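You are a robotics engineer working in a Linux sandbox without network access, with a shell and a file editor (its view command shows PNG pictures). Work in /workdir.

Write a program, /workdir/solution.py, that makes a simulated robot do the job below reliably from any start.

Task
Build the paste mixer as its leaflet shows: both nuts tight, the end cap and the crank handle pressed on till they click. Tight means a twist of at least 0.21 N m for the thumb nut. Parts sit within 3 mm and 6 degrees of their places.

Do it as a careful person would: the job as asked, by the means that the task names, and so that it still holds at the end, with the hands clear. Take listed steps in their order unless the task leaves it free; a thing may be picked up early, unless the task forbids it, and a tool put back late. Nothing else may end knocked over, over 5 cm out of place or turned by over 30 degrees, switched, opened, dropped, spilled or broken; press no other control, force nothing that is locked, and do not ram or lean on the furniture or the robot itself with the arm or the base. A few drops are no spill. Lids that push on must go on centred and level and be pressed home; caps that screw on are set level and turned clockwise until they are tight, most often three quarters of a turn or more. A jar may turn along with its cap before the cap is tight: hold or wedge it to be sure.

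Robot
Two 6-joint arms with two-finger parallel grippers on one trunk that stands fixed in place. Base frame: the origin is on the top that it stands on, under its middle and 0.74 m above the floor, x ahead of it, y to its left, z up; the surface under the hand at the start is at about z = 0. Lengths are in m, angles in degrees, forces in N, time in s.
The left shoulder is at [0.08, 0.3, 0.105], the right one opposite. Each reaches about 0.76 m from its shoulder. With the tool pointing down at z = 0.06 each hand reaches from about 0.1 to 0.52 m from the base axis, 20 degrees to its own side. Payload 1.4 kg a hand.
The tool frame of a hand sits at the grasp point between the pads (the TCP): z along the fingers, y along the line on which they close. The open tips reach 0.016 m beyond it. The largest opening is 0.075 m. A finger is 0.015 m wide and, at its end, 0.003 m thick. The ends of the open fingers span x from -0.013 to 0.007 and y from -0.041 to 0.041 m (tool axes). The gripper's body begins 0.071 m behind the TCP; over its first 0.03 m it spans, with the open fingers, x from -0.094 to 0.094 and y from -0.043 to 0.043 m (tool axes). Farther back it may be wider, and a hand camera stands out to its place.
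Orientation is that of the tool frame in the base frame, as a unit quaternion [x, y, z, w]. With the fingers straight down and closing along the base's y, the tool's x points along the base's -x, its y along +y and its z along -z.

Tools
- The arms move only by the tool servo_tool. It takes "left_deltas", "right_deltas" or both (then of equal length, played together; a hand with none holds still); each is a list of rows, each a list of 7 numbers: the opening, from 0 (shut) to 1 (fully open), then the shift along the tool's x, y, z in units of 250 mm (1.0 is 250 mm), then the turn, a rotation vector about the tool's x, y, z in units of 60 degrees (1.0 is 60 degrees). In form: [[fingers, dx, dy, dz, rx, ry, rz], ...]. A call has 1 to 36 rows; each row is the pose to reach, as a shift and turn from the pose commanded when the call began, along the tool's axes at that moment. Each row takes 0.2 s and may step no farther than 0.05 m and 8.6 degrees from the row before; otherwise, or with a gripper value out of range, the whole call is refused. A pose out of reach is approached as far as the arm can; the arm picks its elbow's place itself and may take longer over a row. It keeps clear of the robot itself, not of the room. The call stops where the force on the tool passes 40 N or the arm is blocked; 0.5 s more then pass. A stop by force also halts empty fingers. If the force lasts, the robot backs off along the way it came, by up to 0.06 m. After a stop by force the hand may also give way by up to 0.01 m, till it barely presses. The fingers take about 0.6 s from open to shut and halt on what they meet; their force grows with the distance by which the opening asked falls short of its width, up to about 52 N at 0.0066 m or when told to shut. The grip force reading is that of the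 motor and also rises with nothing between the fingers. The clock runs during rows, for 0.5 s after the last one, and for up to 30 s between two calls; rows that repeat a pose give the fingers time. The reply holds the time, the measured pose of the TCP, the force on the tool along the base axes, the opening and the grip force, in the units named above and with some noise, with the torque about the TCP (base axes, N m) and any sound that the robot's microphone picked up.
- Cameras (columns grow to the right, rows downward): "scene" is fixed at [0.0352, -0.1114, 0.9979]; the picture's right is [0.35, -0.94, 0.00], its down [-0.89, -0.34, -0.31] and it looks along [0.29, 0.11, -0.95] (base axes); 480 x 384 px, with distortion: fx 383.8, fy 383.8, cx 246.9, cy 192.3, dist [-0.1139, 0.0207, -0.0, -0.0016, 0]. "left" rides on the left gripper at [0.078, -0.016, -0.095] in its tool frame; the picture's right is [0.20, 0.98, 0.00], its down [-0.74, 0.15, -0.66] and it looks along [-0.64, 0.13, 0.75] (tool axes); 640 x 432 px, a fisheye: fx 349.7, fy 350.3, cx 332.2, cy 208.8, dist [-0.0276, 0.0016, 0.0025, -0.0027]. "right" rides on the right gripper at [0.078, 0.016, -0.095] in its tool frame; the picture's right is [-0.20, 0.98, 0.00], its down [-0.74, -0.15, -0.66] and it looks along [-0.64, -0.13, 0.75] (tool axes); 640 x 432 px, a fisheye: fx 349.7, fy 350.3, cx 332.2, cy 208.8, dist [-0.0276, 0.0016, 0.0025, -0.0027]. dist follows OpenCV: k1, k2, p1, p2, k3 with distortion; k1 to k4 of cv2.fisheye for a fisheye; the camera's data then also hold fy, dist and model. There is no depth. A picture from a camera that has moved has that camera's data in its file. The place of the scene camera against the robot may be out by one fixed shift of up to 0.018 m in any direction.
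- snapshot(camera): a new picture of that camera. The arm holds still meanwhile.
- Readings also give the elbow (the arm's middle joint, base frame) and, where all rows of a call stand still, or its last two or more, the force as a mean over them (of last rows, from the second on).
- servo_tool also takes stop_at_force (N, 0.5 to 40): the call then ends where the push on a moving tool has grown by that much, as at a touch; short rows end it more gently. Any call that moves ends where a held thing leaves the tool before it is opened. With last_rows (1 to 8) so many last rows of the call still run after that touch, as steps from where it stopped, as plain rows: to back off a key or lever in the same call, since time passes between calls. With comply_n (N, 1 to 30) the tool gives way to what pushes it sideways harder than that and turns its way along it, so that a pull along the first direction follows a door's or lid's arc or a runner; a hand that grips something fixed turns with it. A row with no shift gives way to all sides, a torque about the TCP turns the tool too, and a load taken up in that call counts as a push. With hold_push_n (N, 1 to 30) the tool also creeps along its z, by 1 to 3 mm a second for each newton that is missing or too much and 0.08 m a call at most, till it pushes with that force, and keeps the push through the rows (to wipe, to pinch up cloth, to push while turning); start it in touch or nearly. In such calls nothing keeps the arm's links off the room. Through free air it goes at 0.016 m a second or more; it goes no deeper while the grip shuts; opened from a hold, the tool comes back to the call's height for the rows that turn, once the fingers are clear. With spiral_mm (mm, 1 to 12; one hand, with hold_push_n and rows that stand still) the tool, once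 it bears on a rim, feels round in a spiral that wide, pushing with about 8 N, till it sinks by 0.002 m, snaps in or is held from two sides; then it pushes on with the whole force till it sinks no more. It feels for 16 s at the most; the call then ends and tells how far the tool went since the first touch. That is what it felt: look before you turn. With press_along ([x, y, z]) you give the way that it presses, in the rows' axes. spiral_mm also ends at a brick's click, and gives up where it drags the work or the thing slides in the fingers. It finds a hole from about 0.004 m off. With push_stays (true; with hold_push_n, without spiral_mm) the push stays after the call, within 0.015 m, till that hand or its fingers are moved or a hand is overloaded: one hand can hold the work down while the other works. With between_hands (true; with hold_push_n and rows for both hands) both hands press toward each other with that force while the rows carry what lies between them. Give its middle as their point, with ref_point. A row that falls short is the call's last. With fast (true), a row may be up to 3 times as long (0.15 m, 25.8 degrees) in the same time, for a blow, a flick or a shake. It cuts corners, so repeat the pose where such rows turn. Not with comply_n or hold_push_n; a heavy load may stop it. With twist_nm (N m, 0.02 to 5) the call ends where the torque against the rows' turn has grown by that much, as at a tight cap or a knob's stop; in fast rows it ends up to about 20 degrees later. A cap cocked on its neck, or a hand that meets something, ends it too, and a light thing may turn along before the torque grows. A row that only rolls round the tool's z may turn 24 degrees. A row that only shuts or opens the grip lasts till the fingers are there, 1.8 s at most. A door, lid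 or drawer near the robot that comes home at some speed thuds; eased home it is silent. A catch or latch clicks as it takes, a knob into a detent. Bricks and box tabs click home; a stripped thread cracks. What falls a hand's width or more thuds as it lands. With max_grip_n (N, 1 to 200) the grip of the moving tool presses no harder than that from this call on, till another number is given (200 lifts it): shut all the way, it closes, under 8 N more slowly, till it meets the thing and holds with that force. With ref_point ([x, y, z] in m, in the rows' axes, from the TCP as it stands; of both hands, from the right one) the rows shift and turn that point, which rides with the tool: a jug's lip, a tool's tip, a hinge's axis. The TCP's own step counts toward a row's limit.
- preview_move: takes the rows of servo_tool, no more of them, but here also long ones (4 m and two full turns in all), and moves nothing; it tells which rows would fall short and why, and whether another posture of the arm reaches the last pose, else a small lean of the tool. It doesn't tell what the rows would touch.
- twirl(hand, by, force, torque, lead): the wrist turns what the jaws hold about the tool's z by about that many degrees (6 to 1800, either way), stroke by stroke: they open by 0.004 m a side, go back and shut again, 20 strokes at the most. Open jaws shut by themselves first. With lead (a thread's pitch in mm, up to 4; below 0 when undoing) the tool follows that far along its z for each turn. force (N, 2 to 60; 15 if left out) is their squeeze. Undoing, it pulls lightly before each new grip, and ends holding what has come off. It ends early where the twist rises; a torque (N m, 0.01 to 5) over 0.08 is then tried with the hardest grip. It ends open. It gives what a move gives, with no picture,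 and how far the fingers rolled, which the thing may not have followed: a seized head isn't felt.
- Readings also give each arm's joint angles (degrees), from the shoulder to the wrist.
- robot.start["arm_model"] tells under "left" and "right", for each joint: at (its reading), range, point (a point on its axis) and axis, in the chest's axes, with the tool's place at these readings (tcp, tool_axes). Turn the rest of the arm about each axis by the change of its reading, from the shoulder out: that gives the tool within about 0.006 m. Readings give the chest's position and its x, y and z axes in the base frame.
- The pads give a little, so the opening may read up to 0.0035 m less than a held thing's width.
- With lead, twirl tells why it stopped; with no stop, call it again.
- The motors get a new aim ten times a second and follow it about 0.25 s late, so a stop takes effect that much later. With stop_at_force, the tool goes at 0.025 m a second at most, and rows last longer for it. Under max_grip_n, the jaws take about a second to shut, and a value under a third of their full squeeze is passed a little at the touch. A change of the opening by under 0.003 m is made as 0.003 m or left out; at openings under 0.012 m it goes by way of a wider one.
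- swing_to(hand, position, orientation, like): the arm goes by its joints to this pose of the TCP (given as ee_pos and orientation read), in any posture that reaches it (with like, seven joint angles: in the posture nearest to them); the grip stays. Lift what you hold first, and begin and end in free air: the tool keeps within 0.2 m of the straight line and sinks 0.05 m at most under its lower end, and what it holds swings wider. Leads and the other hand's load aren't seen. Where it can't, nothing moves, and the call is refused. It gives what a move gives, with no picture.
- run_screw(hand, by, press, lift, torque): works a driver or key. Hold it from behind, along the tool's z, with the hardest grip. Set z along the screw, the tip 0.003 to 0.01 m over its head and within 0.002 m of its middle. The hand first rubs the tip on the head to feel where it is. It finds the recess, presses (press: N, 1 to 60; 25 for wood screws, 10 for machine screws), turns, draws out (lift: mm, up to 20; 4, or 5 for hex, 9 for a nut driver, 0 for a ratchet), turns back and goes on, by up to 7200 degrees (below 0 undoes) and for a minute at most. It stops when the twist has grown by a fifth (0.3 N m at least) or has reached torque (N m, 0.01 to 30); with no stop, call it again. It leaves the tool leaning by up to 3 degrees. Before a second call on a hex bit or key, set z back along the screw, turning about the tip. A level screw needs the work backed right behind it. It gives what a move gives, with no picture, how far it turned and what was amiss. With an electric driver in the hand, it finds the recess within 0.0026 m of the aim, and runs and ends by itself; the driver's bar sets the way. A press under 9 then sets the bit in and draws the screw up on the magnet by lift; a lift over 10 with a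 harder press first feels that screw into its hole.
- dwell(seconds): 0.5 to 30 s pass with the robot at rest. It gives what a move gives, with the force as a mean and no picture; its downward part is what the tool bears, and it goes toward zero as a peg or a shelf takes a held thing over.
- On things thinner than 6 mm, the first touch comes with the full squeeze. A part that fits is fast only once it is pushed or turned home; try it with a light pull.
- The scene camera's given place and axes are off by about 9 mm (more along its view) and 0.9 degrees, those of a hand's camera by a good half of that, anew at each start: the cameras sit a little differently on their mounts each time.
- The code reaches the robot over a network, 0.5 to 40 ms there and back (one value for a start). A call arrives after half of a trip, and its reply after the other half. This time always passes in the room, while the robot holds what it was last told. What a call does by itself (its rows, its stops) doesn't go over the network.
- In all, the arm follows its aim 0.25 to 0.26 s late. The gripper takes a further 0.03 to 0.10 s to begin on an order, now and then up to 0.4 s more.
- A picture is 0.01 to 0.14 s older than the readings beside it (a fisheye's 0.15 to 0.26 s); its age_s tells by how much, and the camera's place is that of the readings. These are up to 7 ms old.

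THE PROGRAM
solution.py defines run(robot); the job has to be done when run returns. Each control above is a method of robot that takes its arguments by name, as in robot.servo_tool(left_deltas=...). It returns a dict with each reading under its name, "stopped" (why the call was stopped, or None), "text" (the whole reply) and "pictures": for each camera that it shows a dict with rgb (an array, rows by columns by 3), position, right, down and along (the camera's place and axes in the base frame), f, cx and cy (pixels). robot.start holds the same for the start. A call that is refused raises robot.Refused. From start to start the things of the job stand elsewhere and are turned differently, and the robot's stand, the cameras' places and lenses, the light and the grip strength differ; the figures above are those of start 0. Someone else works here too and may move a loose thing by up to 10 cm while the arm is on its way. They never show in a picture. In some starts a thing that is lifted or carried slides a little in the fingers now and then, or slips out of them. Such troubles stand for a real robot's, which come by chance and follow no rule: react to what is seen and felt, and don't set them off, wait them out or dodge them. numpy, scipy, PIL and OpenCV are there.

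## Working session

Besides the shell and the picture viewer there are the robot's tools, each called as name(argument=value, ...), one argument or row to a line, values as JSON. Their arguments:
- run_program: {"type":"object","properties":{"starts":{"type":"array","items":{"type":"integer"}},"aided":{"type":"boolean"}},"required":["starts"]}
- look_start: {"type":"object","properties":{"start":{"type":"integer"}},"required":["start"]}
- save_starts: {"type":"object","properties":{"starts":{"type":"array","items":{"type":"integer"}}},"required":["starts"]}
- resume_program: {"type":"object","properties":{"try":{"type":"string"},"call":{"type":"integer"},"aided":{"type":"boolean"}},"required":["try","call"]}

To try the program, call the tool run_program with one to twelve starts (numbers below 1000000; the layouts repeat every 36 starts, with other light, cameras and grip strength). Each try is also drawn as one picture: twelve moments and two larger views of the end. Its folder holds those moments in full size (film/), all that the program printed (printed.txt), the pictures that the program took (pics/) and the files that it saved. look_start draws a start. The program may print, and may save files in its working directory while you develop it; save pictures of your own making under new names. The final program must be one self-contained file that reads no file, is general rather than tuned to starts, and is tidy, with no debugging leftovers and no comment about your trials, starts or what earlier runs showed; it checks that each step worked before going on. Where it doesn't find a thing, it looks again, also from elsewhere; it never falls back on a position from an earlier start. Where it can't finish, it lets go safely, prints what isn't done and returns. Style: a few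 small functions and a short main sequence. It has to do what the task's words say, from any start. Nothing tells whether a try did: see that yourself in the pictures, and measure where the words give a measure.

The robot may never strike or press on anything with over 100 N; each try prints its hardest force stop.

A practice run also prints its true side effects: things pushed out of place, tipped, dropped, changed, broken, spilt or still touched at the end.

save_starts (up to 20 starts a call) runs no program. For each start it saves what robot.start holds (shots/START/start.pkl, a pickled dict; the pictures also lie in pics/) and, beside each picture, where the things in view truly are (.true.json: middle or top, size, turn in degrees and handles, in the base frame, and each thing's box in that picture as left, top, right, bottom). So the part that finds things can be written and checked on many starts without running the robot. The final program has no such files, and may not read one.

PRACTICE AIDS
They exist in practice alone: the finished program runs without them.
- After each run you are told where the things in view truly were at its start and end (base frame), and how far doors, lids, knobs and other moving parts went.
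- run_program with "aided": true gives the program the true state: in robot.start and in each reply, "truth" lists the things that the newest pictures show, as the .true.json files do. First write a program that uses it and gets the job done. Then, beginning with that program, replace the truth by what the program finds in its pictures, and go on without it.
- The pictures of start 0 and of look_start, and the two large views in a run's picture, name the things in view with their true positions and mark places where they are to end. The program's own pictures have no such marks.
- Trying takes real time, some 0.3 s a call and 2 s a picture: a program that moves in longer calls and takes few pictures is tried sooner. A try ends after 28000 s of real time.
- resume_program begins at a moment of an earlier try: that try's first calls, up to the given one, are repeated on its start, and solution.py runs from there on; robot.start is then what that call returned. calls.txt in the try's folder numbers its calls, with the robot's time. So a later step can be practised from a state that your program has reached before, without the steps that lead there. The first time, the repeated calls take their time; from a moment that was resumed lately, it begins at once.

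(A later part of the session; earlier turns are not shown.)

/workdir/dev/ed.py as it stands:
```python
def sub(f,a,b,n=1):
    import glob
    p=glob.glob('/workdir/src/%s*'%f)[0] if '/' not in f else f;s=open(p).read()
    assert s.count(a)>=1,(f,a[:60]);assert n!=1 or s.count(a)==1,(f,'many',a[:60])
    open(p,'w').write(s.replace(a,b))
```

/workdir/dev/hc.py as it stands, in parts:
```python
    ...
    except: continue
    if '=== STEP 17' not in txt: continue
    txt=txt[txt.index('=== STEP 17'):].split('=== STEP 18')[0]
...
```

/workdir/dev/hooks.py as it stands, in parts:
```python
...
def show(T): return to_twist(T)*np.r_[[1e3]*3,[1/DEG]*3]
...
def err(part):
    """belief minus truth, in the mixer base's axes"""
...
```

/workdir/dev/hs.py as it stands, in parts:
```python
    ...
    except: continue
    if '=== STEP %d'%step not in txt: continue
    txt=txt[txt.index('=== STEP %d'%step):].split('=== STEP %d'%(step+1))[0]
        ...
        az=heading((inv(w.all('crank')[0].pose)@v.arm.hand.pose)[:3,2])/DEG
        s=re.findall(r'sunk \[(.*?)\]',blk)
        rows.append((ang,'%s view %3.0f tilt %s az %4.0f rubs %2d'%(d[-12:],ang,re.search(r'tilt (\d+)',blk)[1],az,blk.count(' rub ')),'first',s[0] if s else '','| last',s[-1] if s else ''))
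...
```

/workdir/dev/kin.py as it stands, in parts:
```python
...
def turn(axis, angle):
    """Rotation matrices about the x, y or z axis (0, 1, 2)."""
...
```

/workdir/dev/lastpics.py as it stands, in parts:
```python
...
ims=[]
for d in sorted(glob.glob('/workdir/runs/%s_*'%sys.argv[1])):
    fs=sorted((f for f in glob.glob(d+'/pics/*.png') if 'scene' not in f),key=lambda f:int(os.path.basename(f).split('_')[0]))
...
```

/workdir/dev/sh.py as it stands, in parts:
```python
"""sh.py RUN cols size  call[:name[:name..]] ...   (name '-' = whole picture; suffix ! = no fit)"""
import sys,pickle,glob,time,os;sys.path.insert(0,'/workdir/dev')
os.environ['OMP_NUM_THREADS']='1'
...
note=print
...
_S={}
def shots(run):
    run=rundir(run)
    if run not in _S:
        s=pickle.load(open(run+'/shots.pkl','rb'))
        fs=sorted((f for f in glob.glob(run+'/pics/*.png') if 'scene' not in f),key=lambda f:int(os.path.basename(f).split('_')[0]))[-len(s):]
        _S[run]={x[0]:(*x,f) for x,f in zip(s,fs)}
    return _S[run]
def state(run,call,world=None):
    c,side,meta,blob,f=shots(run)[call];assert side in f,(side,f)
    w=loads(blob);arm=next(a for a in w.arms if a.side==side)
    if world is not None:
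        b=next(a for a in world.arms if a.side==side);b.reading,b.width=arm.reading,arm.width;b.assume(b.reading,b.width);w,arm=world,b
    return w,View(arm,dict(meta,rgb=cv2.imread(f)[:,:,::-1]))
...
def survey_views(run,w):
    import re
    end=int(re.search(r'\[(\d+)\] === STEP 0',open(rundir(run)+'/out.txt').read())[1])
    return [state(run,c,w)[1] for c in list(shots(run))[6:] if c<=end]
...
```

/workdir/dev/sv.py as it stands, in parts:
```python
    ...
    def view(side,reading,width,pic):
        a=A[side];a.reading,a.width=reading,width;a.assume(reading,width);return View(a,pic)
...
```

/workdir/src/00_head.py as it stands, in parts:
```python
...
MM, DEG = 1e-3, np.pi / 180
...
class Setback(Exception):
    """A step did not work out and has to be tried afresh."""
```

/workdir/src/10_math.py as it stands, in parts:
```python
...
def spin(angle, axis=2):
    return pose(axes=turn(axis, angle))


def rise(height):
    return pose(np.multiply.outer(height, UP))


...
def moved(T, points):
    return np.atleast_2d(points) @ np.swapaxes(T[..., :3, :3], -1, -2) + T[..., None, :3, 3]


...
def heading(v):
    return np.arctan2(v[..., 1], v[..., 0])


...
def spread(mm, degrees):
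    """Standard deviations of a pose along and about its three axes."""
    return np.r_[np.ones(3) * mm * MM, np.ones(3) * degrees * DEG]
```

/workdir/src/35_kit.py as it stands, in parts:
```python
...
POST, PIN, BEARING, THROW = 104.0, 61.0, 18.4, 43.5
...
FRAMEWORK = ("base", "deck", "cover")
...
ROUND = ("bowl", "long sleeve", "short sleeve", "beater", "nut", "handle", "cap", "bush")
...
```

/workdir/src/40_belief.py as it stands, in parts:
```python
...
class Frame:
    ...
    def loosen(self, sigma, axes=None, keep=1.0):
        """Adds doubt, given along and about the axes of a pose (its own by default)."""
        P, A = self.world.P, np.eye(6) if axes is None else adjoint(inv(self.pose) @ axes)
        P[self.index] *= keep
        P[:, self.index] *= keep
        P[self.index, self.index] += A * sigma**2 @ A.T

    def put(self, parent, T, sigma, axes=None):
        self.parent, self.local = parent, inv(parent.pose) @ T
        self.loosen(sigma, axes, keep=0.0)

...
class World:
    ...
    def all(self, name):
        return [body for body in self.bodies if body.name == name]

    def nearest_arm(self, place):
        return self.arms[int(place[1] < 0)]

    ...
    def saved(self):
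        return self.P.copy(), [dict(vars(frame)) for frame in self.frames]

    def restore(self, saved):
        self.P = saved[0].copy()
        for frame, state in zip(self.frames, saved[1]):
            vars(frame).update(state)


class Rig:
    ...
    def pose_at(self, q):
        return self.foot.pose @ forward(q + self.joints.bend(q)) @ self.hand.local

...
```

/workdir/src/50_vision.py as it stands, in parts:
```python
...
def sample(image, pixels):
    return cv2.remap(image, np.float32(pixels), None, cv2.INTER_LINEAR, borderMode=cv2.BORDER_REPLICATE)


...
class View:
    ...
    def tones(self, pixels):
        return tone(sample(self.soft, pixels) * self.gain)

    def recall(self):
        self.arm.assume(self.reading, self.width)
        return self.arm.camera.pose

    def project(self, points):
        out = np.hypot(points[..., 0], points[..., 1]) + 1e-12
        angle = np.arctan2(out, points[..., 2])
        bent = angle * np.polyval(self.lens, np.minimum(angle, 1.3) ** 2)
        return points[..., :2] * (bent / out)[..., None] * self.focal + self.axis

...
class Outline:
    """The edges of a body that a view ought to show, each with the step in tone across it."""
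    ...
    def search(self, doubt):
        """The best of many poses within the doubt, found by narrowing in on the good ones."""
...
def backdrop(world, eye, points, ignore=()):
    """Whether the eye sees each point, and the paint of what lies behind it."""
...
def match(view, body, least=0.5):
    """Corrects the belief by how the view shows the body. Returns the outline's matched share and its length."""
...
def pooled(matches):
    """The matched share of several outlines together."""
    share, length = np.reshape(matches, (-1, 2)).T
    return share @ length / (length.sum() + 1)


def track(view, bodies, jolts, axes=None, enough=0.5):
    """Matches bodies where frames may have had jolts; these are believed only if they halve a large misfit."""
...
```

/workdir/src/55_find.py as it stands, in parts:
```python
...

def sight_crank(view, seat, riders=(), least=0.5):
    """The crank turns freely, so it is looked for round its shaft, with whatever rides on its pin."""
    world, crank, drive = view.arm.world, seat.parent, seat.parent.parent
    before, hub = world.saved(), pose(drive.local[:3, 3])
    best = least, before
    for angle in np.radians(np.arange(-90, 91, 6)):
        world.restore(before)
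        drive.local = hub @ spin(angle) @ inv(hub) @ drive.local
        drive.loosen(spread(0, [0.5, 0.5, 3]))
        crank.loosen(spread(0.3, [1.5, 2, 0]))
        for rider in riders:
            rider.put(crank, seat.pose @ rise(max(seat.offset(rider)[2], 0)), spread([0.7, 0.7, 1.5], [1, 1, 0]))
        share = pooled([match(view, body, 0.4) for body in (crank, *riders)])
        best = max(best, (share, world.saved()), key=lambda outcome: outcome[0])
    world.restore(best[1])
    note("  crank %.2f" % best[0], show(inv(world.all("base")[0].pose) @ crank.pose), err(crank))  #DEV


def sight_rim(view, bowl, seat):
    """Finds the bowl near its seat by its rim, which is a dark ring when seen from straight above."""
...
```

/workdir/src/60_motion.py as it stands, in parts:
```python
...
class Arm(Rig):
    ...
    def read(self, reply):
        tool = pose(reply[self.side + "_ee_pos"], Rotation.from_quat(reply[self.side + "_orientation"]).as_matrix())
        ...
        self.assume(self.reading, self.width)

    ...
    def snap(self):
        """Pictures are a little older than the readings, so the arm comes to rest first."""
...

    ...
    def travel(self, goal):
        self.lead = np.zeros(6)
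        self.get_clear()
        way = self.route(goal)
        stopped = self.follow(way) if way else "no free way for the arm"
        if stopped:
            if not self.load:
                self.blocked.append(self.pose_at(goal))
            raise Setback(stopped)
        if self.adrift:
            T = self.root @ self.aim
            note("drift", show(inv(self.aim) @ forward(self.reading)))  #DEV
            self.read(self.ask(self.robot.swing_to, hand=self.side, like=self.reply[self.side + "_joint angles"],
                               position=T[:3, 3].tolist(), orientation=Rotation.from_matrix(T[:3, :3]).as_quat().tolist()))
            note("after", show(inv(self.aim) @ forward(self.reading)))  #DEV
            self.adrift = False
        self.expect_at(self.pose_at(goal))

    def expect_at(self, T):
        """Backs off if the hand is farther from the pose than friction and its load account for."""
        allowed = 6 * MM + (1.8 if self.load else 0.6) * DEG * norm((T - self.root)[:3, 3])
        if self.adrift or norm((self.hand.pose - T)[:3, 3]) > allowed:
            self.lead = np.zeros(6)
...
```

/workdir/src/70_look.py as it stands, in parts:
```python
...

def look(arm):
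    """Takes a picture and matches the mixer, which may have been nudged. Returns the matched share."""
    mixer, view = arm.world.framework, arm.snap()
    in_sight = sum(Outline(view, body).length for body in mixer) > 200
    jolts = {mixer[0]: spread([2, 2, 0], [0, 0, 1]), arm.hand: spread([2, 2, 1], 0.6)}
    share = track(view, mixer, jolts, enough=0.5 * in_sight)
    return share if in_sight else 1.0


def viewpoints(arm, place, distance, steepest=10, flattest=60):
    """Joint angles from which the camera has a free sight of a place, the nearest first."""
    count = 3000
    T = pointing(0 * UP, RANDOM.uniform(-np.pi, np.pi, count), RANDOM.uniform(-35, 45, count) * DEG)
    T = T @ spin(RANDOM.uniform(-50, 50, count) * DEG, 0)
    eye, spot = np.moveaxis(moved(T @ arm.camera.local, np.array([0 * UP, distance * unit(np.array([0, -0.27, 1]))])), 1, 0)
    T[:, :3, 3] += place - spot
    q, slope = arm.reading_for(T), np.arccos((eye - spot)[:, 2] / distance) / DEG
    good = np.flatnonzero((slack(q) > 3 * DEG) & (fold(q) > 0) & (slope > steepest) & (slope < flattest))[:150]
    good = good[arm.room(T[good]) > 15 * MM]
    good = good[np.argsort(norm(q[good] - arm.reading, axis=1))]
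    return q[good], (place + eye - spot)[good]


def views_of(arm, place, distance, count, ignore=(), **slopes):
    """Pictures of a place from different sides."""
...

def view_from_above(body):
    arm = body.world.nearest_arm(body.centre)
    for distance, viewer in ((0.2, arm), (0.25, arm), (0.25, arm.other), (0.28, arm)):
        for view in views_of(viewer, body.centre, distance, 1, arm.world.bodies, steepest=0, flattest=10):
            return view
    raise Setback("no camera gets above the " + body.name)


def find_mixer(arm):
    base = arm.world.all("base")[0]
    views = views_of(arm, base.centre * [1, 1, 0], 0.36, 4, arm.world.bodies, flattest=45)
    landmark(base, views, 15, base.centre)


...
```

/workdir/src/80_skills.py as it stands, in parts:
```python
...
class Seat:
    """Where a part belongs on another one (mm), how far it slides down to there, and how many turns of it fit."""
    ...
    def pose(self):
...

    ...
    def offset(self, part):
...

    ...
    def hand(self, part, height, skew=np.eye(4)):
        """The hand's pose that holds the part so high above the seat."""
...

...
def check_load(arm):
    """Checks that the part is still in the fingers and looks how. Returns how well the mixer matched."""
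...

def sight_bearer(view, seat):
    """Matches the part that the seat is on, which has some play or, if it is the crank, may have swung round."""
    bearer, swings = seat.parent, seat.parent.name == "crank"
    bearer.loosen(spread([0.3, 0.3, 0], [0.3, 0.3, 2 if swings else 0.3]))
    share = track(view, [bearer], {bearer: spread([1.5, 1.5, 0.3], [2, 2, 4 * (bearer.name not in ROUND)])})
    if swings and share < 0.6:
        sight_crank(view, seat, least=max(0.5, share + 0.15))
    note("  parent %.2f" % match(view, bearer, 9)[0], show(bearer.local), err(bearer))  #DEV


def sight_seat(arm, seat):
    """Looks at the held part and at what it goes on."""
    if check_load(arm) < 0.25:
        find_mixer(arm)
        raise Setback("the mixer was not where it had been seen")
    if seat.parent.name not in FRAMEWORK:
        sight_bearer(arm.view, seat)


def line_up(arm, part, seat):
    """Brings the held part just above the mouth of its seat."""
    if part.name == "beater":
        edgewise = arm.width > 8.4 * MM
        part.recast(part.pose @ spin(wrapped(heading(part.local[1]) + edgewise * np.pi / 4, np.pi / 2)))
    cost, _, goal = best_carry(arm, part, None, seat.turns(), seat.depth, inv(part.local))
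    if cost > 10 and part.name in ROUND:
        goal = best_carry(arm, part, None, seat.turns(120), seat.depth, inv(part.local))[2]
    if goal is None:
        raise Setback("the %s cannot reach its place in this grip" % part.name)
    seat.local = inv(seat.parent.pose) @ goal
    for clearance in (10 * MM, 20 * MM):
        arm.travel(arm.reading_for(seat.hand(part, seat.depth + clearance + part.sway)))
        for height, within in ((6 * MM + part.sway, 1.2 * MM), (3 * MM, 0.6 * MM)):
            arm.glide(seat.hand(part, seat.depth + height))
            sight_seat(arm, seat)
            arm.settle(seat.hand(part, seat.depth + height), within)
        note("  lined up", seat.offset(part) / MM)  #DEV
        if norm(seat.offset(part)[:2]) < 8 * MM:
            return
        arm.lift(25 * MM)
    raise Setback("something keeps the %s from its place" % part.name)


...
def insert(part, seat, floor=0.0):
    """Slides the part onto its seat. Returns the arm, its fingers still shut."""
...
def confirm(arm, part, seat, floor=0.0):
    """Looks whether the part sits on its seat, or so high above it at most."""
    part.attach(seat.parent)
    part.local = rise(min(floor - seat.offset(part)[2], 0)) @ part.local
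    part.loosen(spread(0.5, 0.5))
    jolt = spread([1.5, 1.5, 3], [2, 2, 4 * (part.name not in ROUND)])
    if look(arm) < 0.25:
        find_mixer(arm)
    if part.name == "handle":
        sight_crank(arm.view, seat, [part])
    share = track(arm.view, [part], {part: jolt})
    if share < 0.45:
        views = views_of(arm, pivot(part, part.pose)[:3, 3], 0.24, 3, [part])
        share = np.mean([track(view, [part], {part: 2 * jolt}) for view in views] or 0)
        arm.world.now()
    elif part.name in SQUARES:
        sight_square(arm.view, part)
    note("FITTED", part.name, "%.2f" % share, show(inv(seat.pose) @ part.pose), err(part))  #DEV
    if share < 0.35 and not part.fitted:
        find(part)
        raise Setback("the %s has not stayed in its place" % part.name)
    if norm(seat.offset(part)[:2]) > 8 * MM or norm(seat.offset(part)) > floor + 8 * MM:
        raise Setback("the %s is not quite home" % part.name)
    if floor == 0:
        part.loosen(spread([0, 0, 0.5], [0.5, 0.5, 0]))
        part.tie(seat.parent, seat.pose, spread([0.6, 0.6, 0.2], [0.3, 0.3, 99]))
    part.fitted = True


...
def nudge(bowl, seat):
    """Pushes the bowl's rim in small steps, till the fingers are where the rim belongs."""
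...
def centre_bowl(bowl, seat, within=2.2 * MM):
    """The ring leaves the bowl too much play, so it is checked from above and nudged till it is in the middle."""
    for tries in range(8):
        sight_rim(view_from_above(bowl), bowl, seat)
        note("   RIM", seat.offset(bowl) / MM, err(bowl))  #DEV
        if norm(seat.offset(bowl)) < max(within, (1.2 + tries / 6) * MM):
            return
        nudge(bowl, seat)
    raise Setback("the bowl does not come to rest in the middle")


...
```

View /workdir/view/m.png

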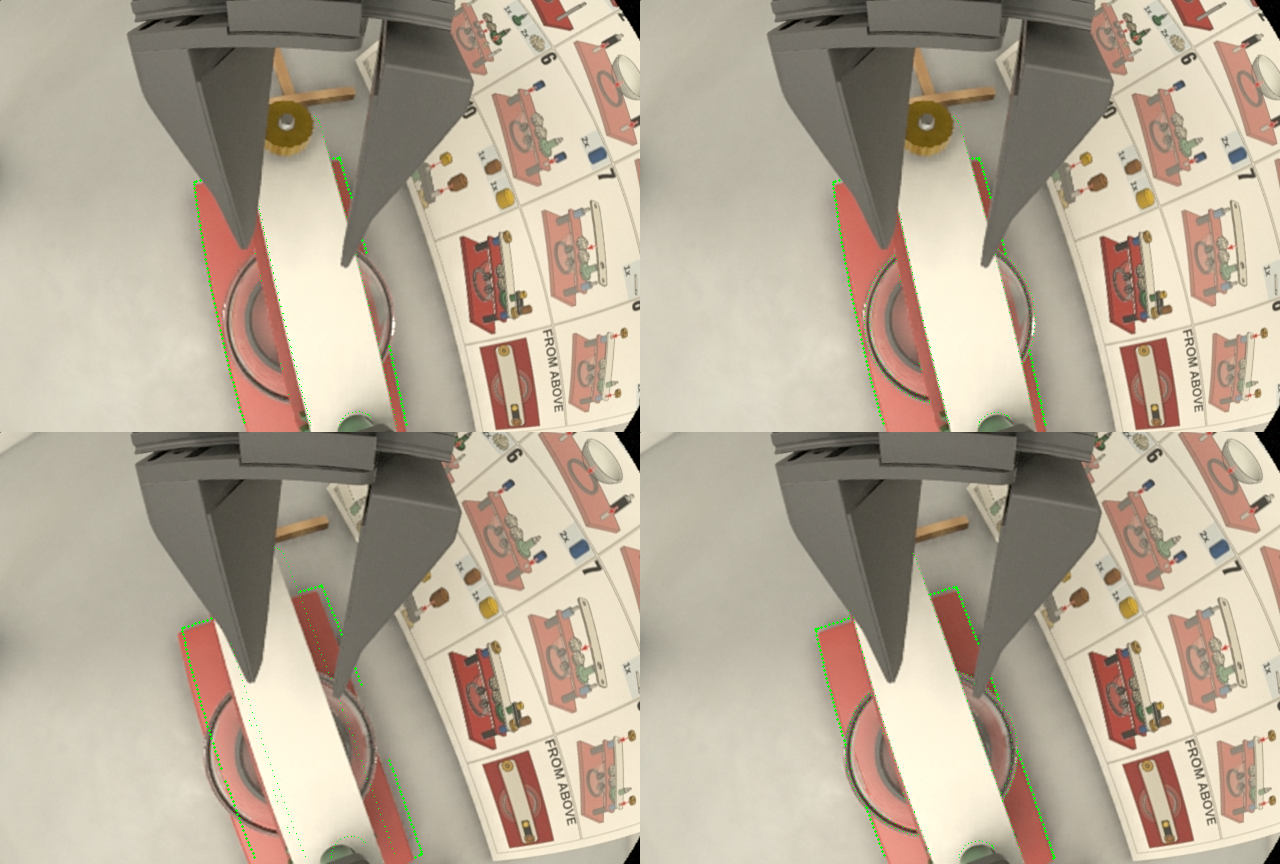

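```bash
cd /workdir && python3 - <<'E'
import sys; sys.path.insert(0,'/workdir/dev')
from ed import sub
def swap(f,a,b,new):
    s=open(f).read(); i=s.index(a); j=s.index(b,i) if b else len(s); open(f,'w').write(s[:i]+new+s[j:])
swap('src/55_find.py','def sight_crank',None,'''def sight_crank(view, seat, *riders):
    """The crank turns freely and its shaft rocks, so it is looked for all round, with its cap and what rides on its pin."""
    world, crank, drive = view.arm.world, seat.parent, seat.parent.parent
    cap, before, hub = world.all("cap")[0], world.saved(), pose(drive.local[:3, 3])
    best = 0.5, before
    for angle in np.radians(sorted(range(-90, 91, 6), key=abs)):
        if best[0] > 0.7 and abs(angle) > 9 * DEG:
            break
        world.restore(before)
        drive.local = hub @ spin(angle) @ inv(hub) @ drive.local @ spin(heading(crank.local[:3, 0]))
        drive.loosen(spread(0, [1.2, 1.5, 3]))
        cap.put(drive, drive.pose @ rise(59 * MM), spread(0.2, 0.5))
        crank.put(drive, drive.pose @ rise(49 * MM) @ spin(2 * DEG, 1), spread(0.3, [1.2, 1.2, 0]))
        for rider in riders:
            rider.put(crank, seat.pose @ rise(max(seat.offset(rider)[2], 0)), spread([0.7, 0.7, 1.5], [1, 1, 0]))
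        share = pooled([match(view, body, 0.4) for body in (cap, crank, *riders)][1:])
        best = max(best, (share, world.saved()), key=lambda outcome: outcome[0])
    world.restore(best[1])
    note("  crank %.2f" % best[0], show(inv(world.all("base")[0].pose) @ crank.pose), err(crank))  #DEV


def rim_offset(view, bowl, seat):
    """How far the bowl is off its seat, going by its rim, which is a dark ring when seen from straight above."""
    shifts = np.dstack(np.meshgrid(*2 * [np.arange(-7, 7.1, 0.25)], 0)).reshape(-1, 1, 3) * MM
    rims = moved(seat.pose, shifts + turn(2, np.radians(np.arange(0, 360, 2))) @ [54.7 * MM, 0, 47 * MM])
    seen = np.all([backdrop(bowl.world, view.recall()[:3, 3], rim, [bowl])[0] for rim in rims[[0, -1]]], 0)
    pixels = view.project(moved(inv(view.recall()), rims))
    brightness = view.tones(pixels)[..., 0] @ (sample(view.clear, pixels).min(0) * seen)
    return shifts[brightness.argmin(), 0]
''')
swap('src/80_skills.py','def sight_bearer','def line_up','''def sight_seat(arm, seat):
    """Looks at the held part and at what it goes on."""
    if check_load(arm) < 0.25:
        find_mixer(arm)
        raise Setback("the mixer was not where it had been seen")
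    if seat.parent.name == "crank":
        sight_crank(arm.view, seat)
    elif seat.parent.name not in FRAMEWORK:
        seat.parent.loosen(spread([0.3, 0.3, 0], 0.3))
        track(arm.view, [seat.parent], {seat.parent: spread([1.5, 1.5, 0.3], [2, 2, 4 * (seat.parent.name not in ROUND)])})
    if seat.parent.name not in FRAMEWORK: note("  parent %.2f" % match(arm.view, seat.parent, 9)[0], show(seat.parent.local), err(seat.parent))  #DEV


''')
sub('80','''        sight_bearer(arm.view, seat)''','''        sight_crank(arm.view, seat)''')
sub('80','sight_crank(arm.view, seat, [part])','sight_crank(arm.view, seat, part)')
E
cat > dev/hc2.py <<'E'
import sys; sys.path.insert(0,'/workdir/dev')
import sh
from sh import *
import re
sh.note=lambda *a:0
R=[]
for d in sorted(glob.glob('/workdir/runs/%s_*'%sys.argv[1])):
    try: txt=open(d+'/out.txt').read()
    except: continue
    if '=== STEP 17' not in txt: continue
    txt=txt[txt.index('=== STEP 17'):]
    if 'sunk' not in txt: continue
    miss=float(re.search(r'sunk \[(.*?)\]',txt)[1].split()[2])>18.5
    m=re.findall(r'\[(\d+)\] parent.*err \[(.*?)\].*dyaw (\S+)',txt.split('lined up')[0])
    if not m: continue
    c,e,dy=m[-1]; e=np.array(e.split(),float)
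    w,v=state(d,int(c)); crank=w.all('crank')[0]; base=w.all('base')[0]; v.arm.snap=lambda:v; v.arm.view=v
    check_load(v.arm); sv=w.saved()
    nxt=min(k for k in shots(d) if k>int(c)); w2,_=state(d,nxt)
    A=inv(w2.all('base')[0].pose)@w2.all('crank')[0].pose
    t=time.time(); sight_crank(v,Seat(crank,THROW,10,20)); t=time.time()-t; B=inv(base.pose)@crank.pose
    n=e+(moved(B,crank.middle)-moved(A,crank.middle))[0]/MM
    top=np.array([THROW,0,30])*MM
    R.append(np.r_[e,n,miss])
    if miss or norm(n[:2])>2: print(d[-12:],'MISS'*miss,e,n,'pin moved',(moved(B,top)-moved(A,top))[0]/MM,'cap %.2f %d crank %.2f %d'%(*match(v,w.all('cap')[0],9),*match(v,crank,9)),'%.1fs'%t)
    sh._S.clear()
R=np.array(R);print(len(R),R.mean(0),R.std(0))
E
python3 dev/hc2.py '05*'
```

```text
050_start324 MISS [2.  1.5 1.1] [-0.92  1.69  2.27] pin moved [-3.59  0.25  2.27] cap 1.00 132 crank 0.82 188 0.1s
050_start331  [ 1.7 -1.   0.4] [-1.29 -1.82  1.54] pin moved [-3.67 -0.56  2.28] cap 0.97 130 crank 0.69 172 0.1s
050_start336 MISS [2.6 1.1 1.2] [-1.1   1.39  2.23] pin moved [-4.38  0.58  2.14] cap 0.89 128 crank 0.83 200 0.1s
050_start348 MISS [ 0.4 -0.2  0.8] [-2.83 -0.4   2.  ] pin moved [-3.94 -0.39  2.37] cap 0.98 135 crank 0.85 198 0.1s
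050_start350 MISS [3.4 0.3 0.1] [0.74 0.42 1.05] pin moved [-3.17  0.28  1.86] cap 0.59 132 crank 0.75 127 0.1s
050_start352  [-0.9  0.3  1.4] [-2.65 -0.5   2.64] pin moved [-2.67 -1.05  2.72] cap 0.98 123 crank 0.67 161 0.9s
050_start356  [ 1.8 -0.1  0.9] [-2.03 -0.06  2.15] pin moved [-4.64  0.01  2.56] cap 0.96 129 crank 0.86 170 0.1s
051_start357 MISS [3.3 1.4 0.9] [-0.47  1.44  1.9 ] pin moved [-4.33 -0.18  1.95] cap 0.98 67 crank 0.54 81 0.9s
051_start364 MISS [ 3.1 -0.   0.7] [-1.36  0.51  2.34] pin moved [-5.39  1.37  3.16] cap 0.98 124 crank 0.68 166 0.9s
051_start380 MISS [3.5 1.3 1. ] [-0.69  1.36  1.78] pin moved [-4.71  0.05  1.64] cap 0.89 128 crank 0.84 209 0.1s
052_start361  [0.6 0.4 0.6] [-0.    2.21  0.21] pin moved [-0.41  3.16 -0.71] cap 0.69 141 crank 0.89 311 0.1s
052_start398 MISS [1.1 0.5 1.1] [-0.4   0.42  1.35] pin moved [-1.66 -0.14  0.52] cap 0.83 102 crank 0.79 137 0.1s
052_start406 MISS [3.6 0.4 0.8] [-1.25  0.53  2.32] pin moved [-5.7   0.34  2.94] cap 0.97 136 crank 0.86 162 0.1s
052_start407 MISS [0.6 1.6 0.8] [-0.91  1.35  1.39] pin moved [-1.77 -0.78  1.06] cap 0.94 50 crank 0.68 72 0.1s
052_start408 MISS [2.8 1.7 0.8] [-0.61  1.88  1.95] pin moved [-4.14  0.48  2.35] cap 0.95 124 crank 0.81 193 0.1s
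054_start420 MISS [ 3.1 -0.3  0.6] [-0.24 -0.34  1.66] pin moved [-3.99 -0.37  2.15] cap 1.00 128 crank 0.88 173 0.1s
055_start460  [ 2.3 -1.8  0.7] [ 1.7  -1.12  0.41] pin moved [-0.52  0.73 -0.43] cap 0.63 225 crank 0.83 334 0.1s
058_start474 MISS [5.  0.9 0.4] [ 0.22 -0.03  2.32] pin moved [-5.68 -1.11  3.44] cap 1.00 57 crank 1.00 58 0.1s
058_start496  [ 4.  -1.6  1.3] [ 3.29 -1.03  1.15] pin moved [-0.6   0.84 -0.34] cap 0.74 202 crank 0.77 365 0.1s
52 [ 1.23  0.18  1.18 -0.38  0.33  1.58  0.25] [1.42 0.86 0.5  0.96 0.96 0.55 0.43]
```

```bash
cd /workdir && for v in "59.5 3 1.0" "60 3 0.8" "59.5 3.5 0.8"; do set -- $v; sed -i -E "s/cap.put\(drive, drive.pose @ rise\([0-9.]+ \* MM\)/cap.put(drive, drive.pose @ rise($1 * MM)/; s/rise\(49 \* MM\) @ spin\([0-9.]+ \* DEG, 1\), spread\(0.3, \[1.2, [0-9.]+, 0\]/rise(49 * MM) @ spin($2 * DEG, 1), spread(0.3, [1.2, $3, 0]/" src/55_find.py; echo $v; python3 dev/hc2.py '05*' | tail -1; done; grep -h "TILTS before" runs/05[258]*/out.txt | sed -E 's/.*drive gear//; s/handle.*cap/cap/' | head -8
```

```text
59.5 3 1.0
52 [ 1.23  0.18  1.18 -0.14  0.3   1.32  0.25] [1.42 0.86 0.5  0.85 1.01 0.46 0.43]
60 3 0.8
52 [ 1.23  0.18  1.18 -0.03  0.24  1.32  0.25] [1.42 0.86 0.5  0.81 1.01 0.44 0.43]
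59.5 3.5 0.8
52 [ 1.23  0.18  1.18 -0.09  0.35  1.17  0.25] [1.42 0.86 0.5  0.82 1.06 0.44 0.43]
 [ 62.2 -0.7 121. ] 3; crank [ 85.3 -1.1 148. ] 5;
 [ 62. 1. 121.] 3; crank [ 84. 6. 148.] 8; cap [ 64. 1. 153.] 3;
 [ 61. 0. 120.] 1; crank [ 83. 2. 148.] 5;
 [ 63. 1. 121.] 4; crank [ 86. 3. 148.] 7; handle [109. 5. 156.] 7;
 [ 62. 0.2 121. ] 3; crank [ 84. 0.9 148. ] 5; cap [ 63. 0.2 153. ] 3;
 [ 62. 1. 121.] 3; crank [ 85. 3. 148.] 6; handle [108. 3. 156.] 6;
 [ 62. -0.9 121. ] 2; crank [ 85. -0.5 148. ] 5; handle [109. -0.1 156. ] 5;
 [ 62. 0.9 121. ] 3; crank [ 85. -0.5 148. ] 7;
```

```bash
cd /workdir && python3 - <<'E'
import sys,re,glob; sys.path.insert(0,'/workdir/dev')
from ed import sub
def swap(f,a,b,new):
    s=open(f).read(); i=s.index(a); j=s.index(b,i) if b else len(s); open(f,'w').write(s[:i]+new+s[j:])
sub('55','rise(59.5 * MM)','rise(60 * MM)'); sub('55','spin(3.5 * DEG, 1), spread(0.3, [1.2, 0.8, 0])','spin(3 * DEG, 1), spread(0.3, [1.2, 1, 0])')
swap('src/70_look.py','def view_from_above','def find_mixer','''def sight_bowl(bowl, seat, within):
    """Looks at the bowl from above, and from further heights if it seems to stand off its seat by more than so much."""
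    arm, offsets = bowl.world.nearest_arm(bowl.centre), []
    for distance, viewer in ((0.2, arm), (0.25, arm), (0.25, arm.other), (0.28, arm)):
        for view in views_of(viewer, bowl.centre, distance, 1, arm.world.bodies, steepest=0, flattest=10):
            match_mixer(view)
            offsets.append(rim_offset(view, bowl, seat))
            note("   rim", viewer.side, offsets[-1] / MM)  #DEV
        if offsets and norm(np.median(offsets, 0)) < within:
            break
    if not offsets:
        raise Setback("no camera gets above the bowl")
    bowl.put(seat.parent, seat.pose @ pose(np.median(offsets, 0)), spread(0.5, 0.3))


''')
swap('src/70_look.py','def look(arm)','def viewpoints','''def match_mixer(view):
    """Matches the mixer, which may have been nudged. Returns the matched share."""
    mixer = view.arm.world.framework
    in_sight = sum(Outline(view, body).length for body in mixer) > 200
    jolts = {mixer[0]: spread([2, 2, 0], [0, 0, 1]), view.arm.hand: spread([2, 2, 1], 0.6)}
    share = track(view, mixer, jolts, enough=0.5 * in_sight)
    return share if in_sight else 1.0


def look(arm):
    return match_mixer(arm.snap())


''')
sub('80','''        sight_rim(view_from_above(bowl), bowl, seat)
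''','''        sight_bowl(bowl, seat, within)
''')
sub('80','''        if norm(seat.offset(bowl)) < max(within, (1.2 + tries / 6) * MM):
            return
        nudge(bowl, seat)
''','''        if norm(seat.offset(bowl)) < within:
            return
        nudge(bowl, seat)
        within = (1.4 + tries / 6) * MM
''')
sub('60','''        self.expect_at(self.pose_at(goal))

    def expect_at(self, T):
        """Backs off if the hand is farther from the pose than friction and its load account for."""
        allowed = 6 * MM + (1.8 if self.load else 0.6) * DEG * norm((T - self.root)[:3, 3])
        if self.adrift or norm((self.hand.pose - T)[:3, 3]) > allowed:''','''        self.expect_at(self.pose_at(goal), 1.8)

    def expect_at(self, T, lag=0.6):
        """Backs off if the hand is farther from the pose than the joints' lag, in degrees, accounts for."""
        allowed = 6 * MM + lag * DEG * norm((T - self.root)[:3, 3])
        if self.adrift or norm((self.hand.pose - T)[:3, 3] * [0.7, 0.7, 1]) > allowed:''')
for step in (16,17):
    out=[]
    for d in sorted(glob.glob('/workdir/runs/05*/out.txt')):
        t=open(d).read()
        if '=== STEP %d'%step not in t: continue
        t=t[t.index('=== STEP %d'%step):].split('=== STEP %d'%(step+1))[0]
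        for b in t.split('] press the ')[1:]:
            m=re.findall(r'press (\d+) \[(.*?)\] \[.*?, (\S+)\] ',b)
            if m: out.append((int(m[-1][0]),d[-11:-8]+b.split()[1][0],'snap' in b,round(sum(float(x)**2 for x in m[-1][1].split())**.5)))
    print(step,' '.join('%s:%d%s(%d)'%(o[1],o[0],'' if o[2] else 'NO',o[3]) for o in sorted(out)[-28:]), [o for o in out if not o[2]])
E
grep -n "expect_at" src/*; awk '{print $3}' runs/057_start485/calls.txt | grep -n snapshot | tail -26 | cut -d: -f1 | tr '\n' ' '
```

```text
16 407r:21(6) 412r:21(6) 415r:21(5) 427l:21(4) 430r:21(4) 474l:21(7) 339l:24(5) 350l:24(6) 352l:24(10) 366l:24(7) 398l:24(5) 399r:24(3) 401r:24(4) 404r:24(5) 411l:24(5) 420l:24(5) 426l:24(5) 434l:24(6) 439r:24(6) 460l:24(10) 496l:24(9) 359r:27(4) 403r:27(7) 408l:27(8) 436r:27(5) 458l:27(7) 348l:30(10) 380l:30(8) []
17 496r:15(6) 356l:18(7) 377l:18(6) 380l:18(4) 401r:18(4) 408r:18(5) 428l:18(6) 436r:18(4) 460r:18(7) 336r:21(6) 399r:21(4) 407r:21(6) 412r:21(7) 425r:21(7) 427l:21(7) 456l:21(7) 355l:24(6) 361r:24(7) 369l:24(7) 373l:24(5) 423l:24(11) 434r:24(4) 339l:27(8) 354r:27(9) 382r:27(6) 406r:27(5) 439r:27(8) 398r:30(11) [(9, '361r', False, 28)]
src/60_motion.py:143:        self.expect_at(self.pose_at(goal), 1.8)
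src/60_motion.py:145:    def expect_at(self, T, lag=0.6):
src/80_skills.py:43:        arm.expect_at(rise(height) @ part.pose @ held)
src/80_skills.py:58:    arm.expect_at(part.pose @ held)
```

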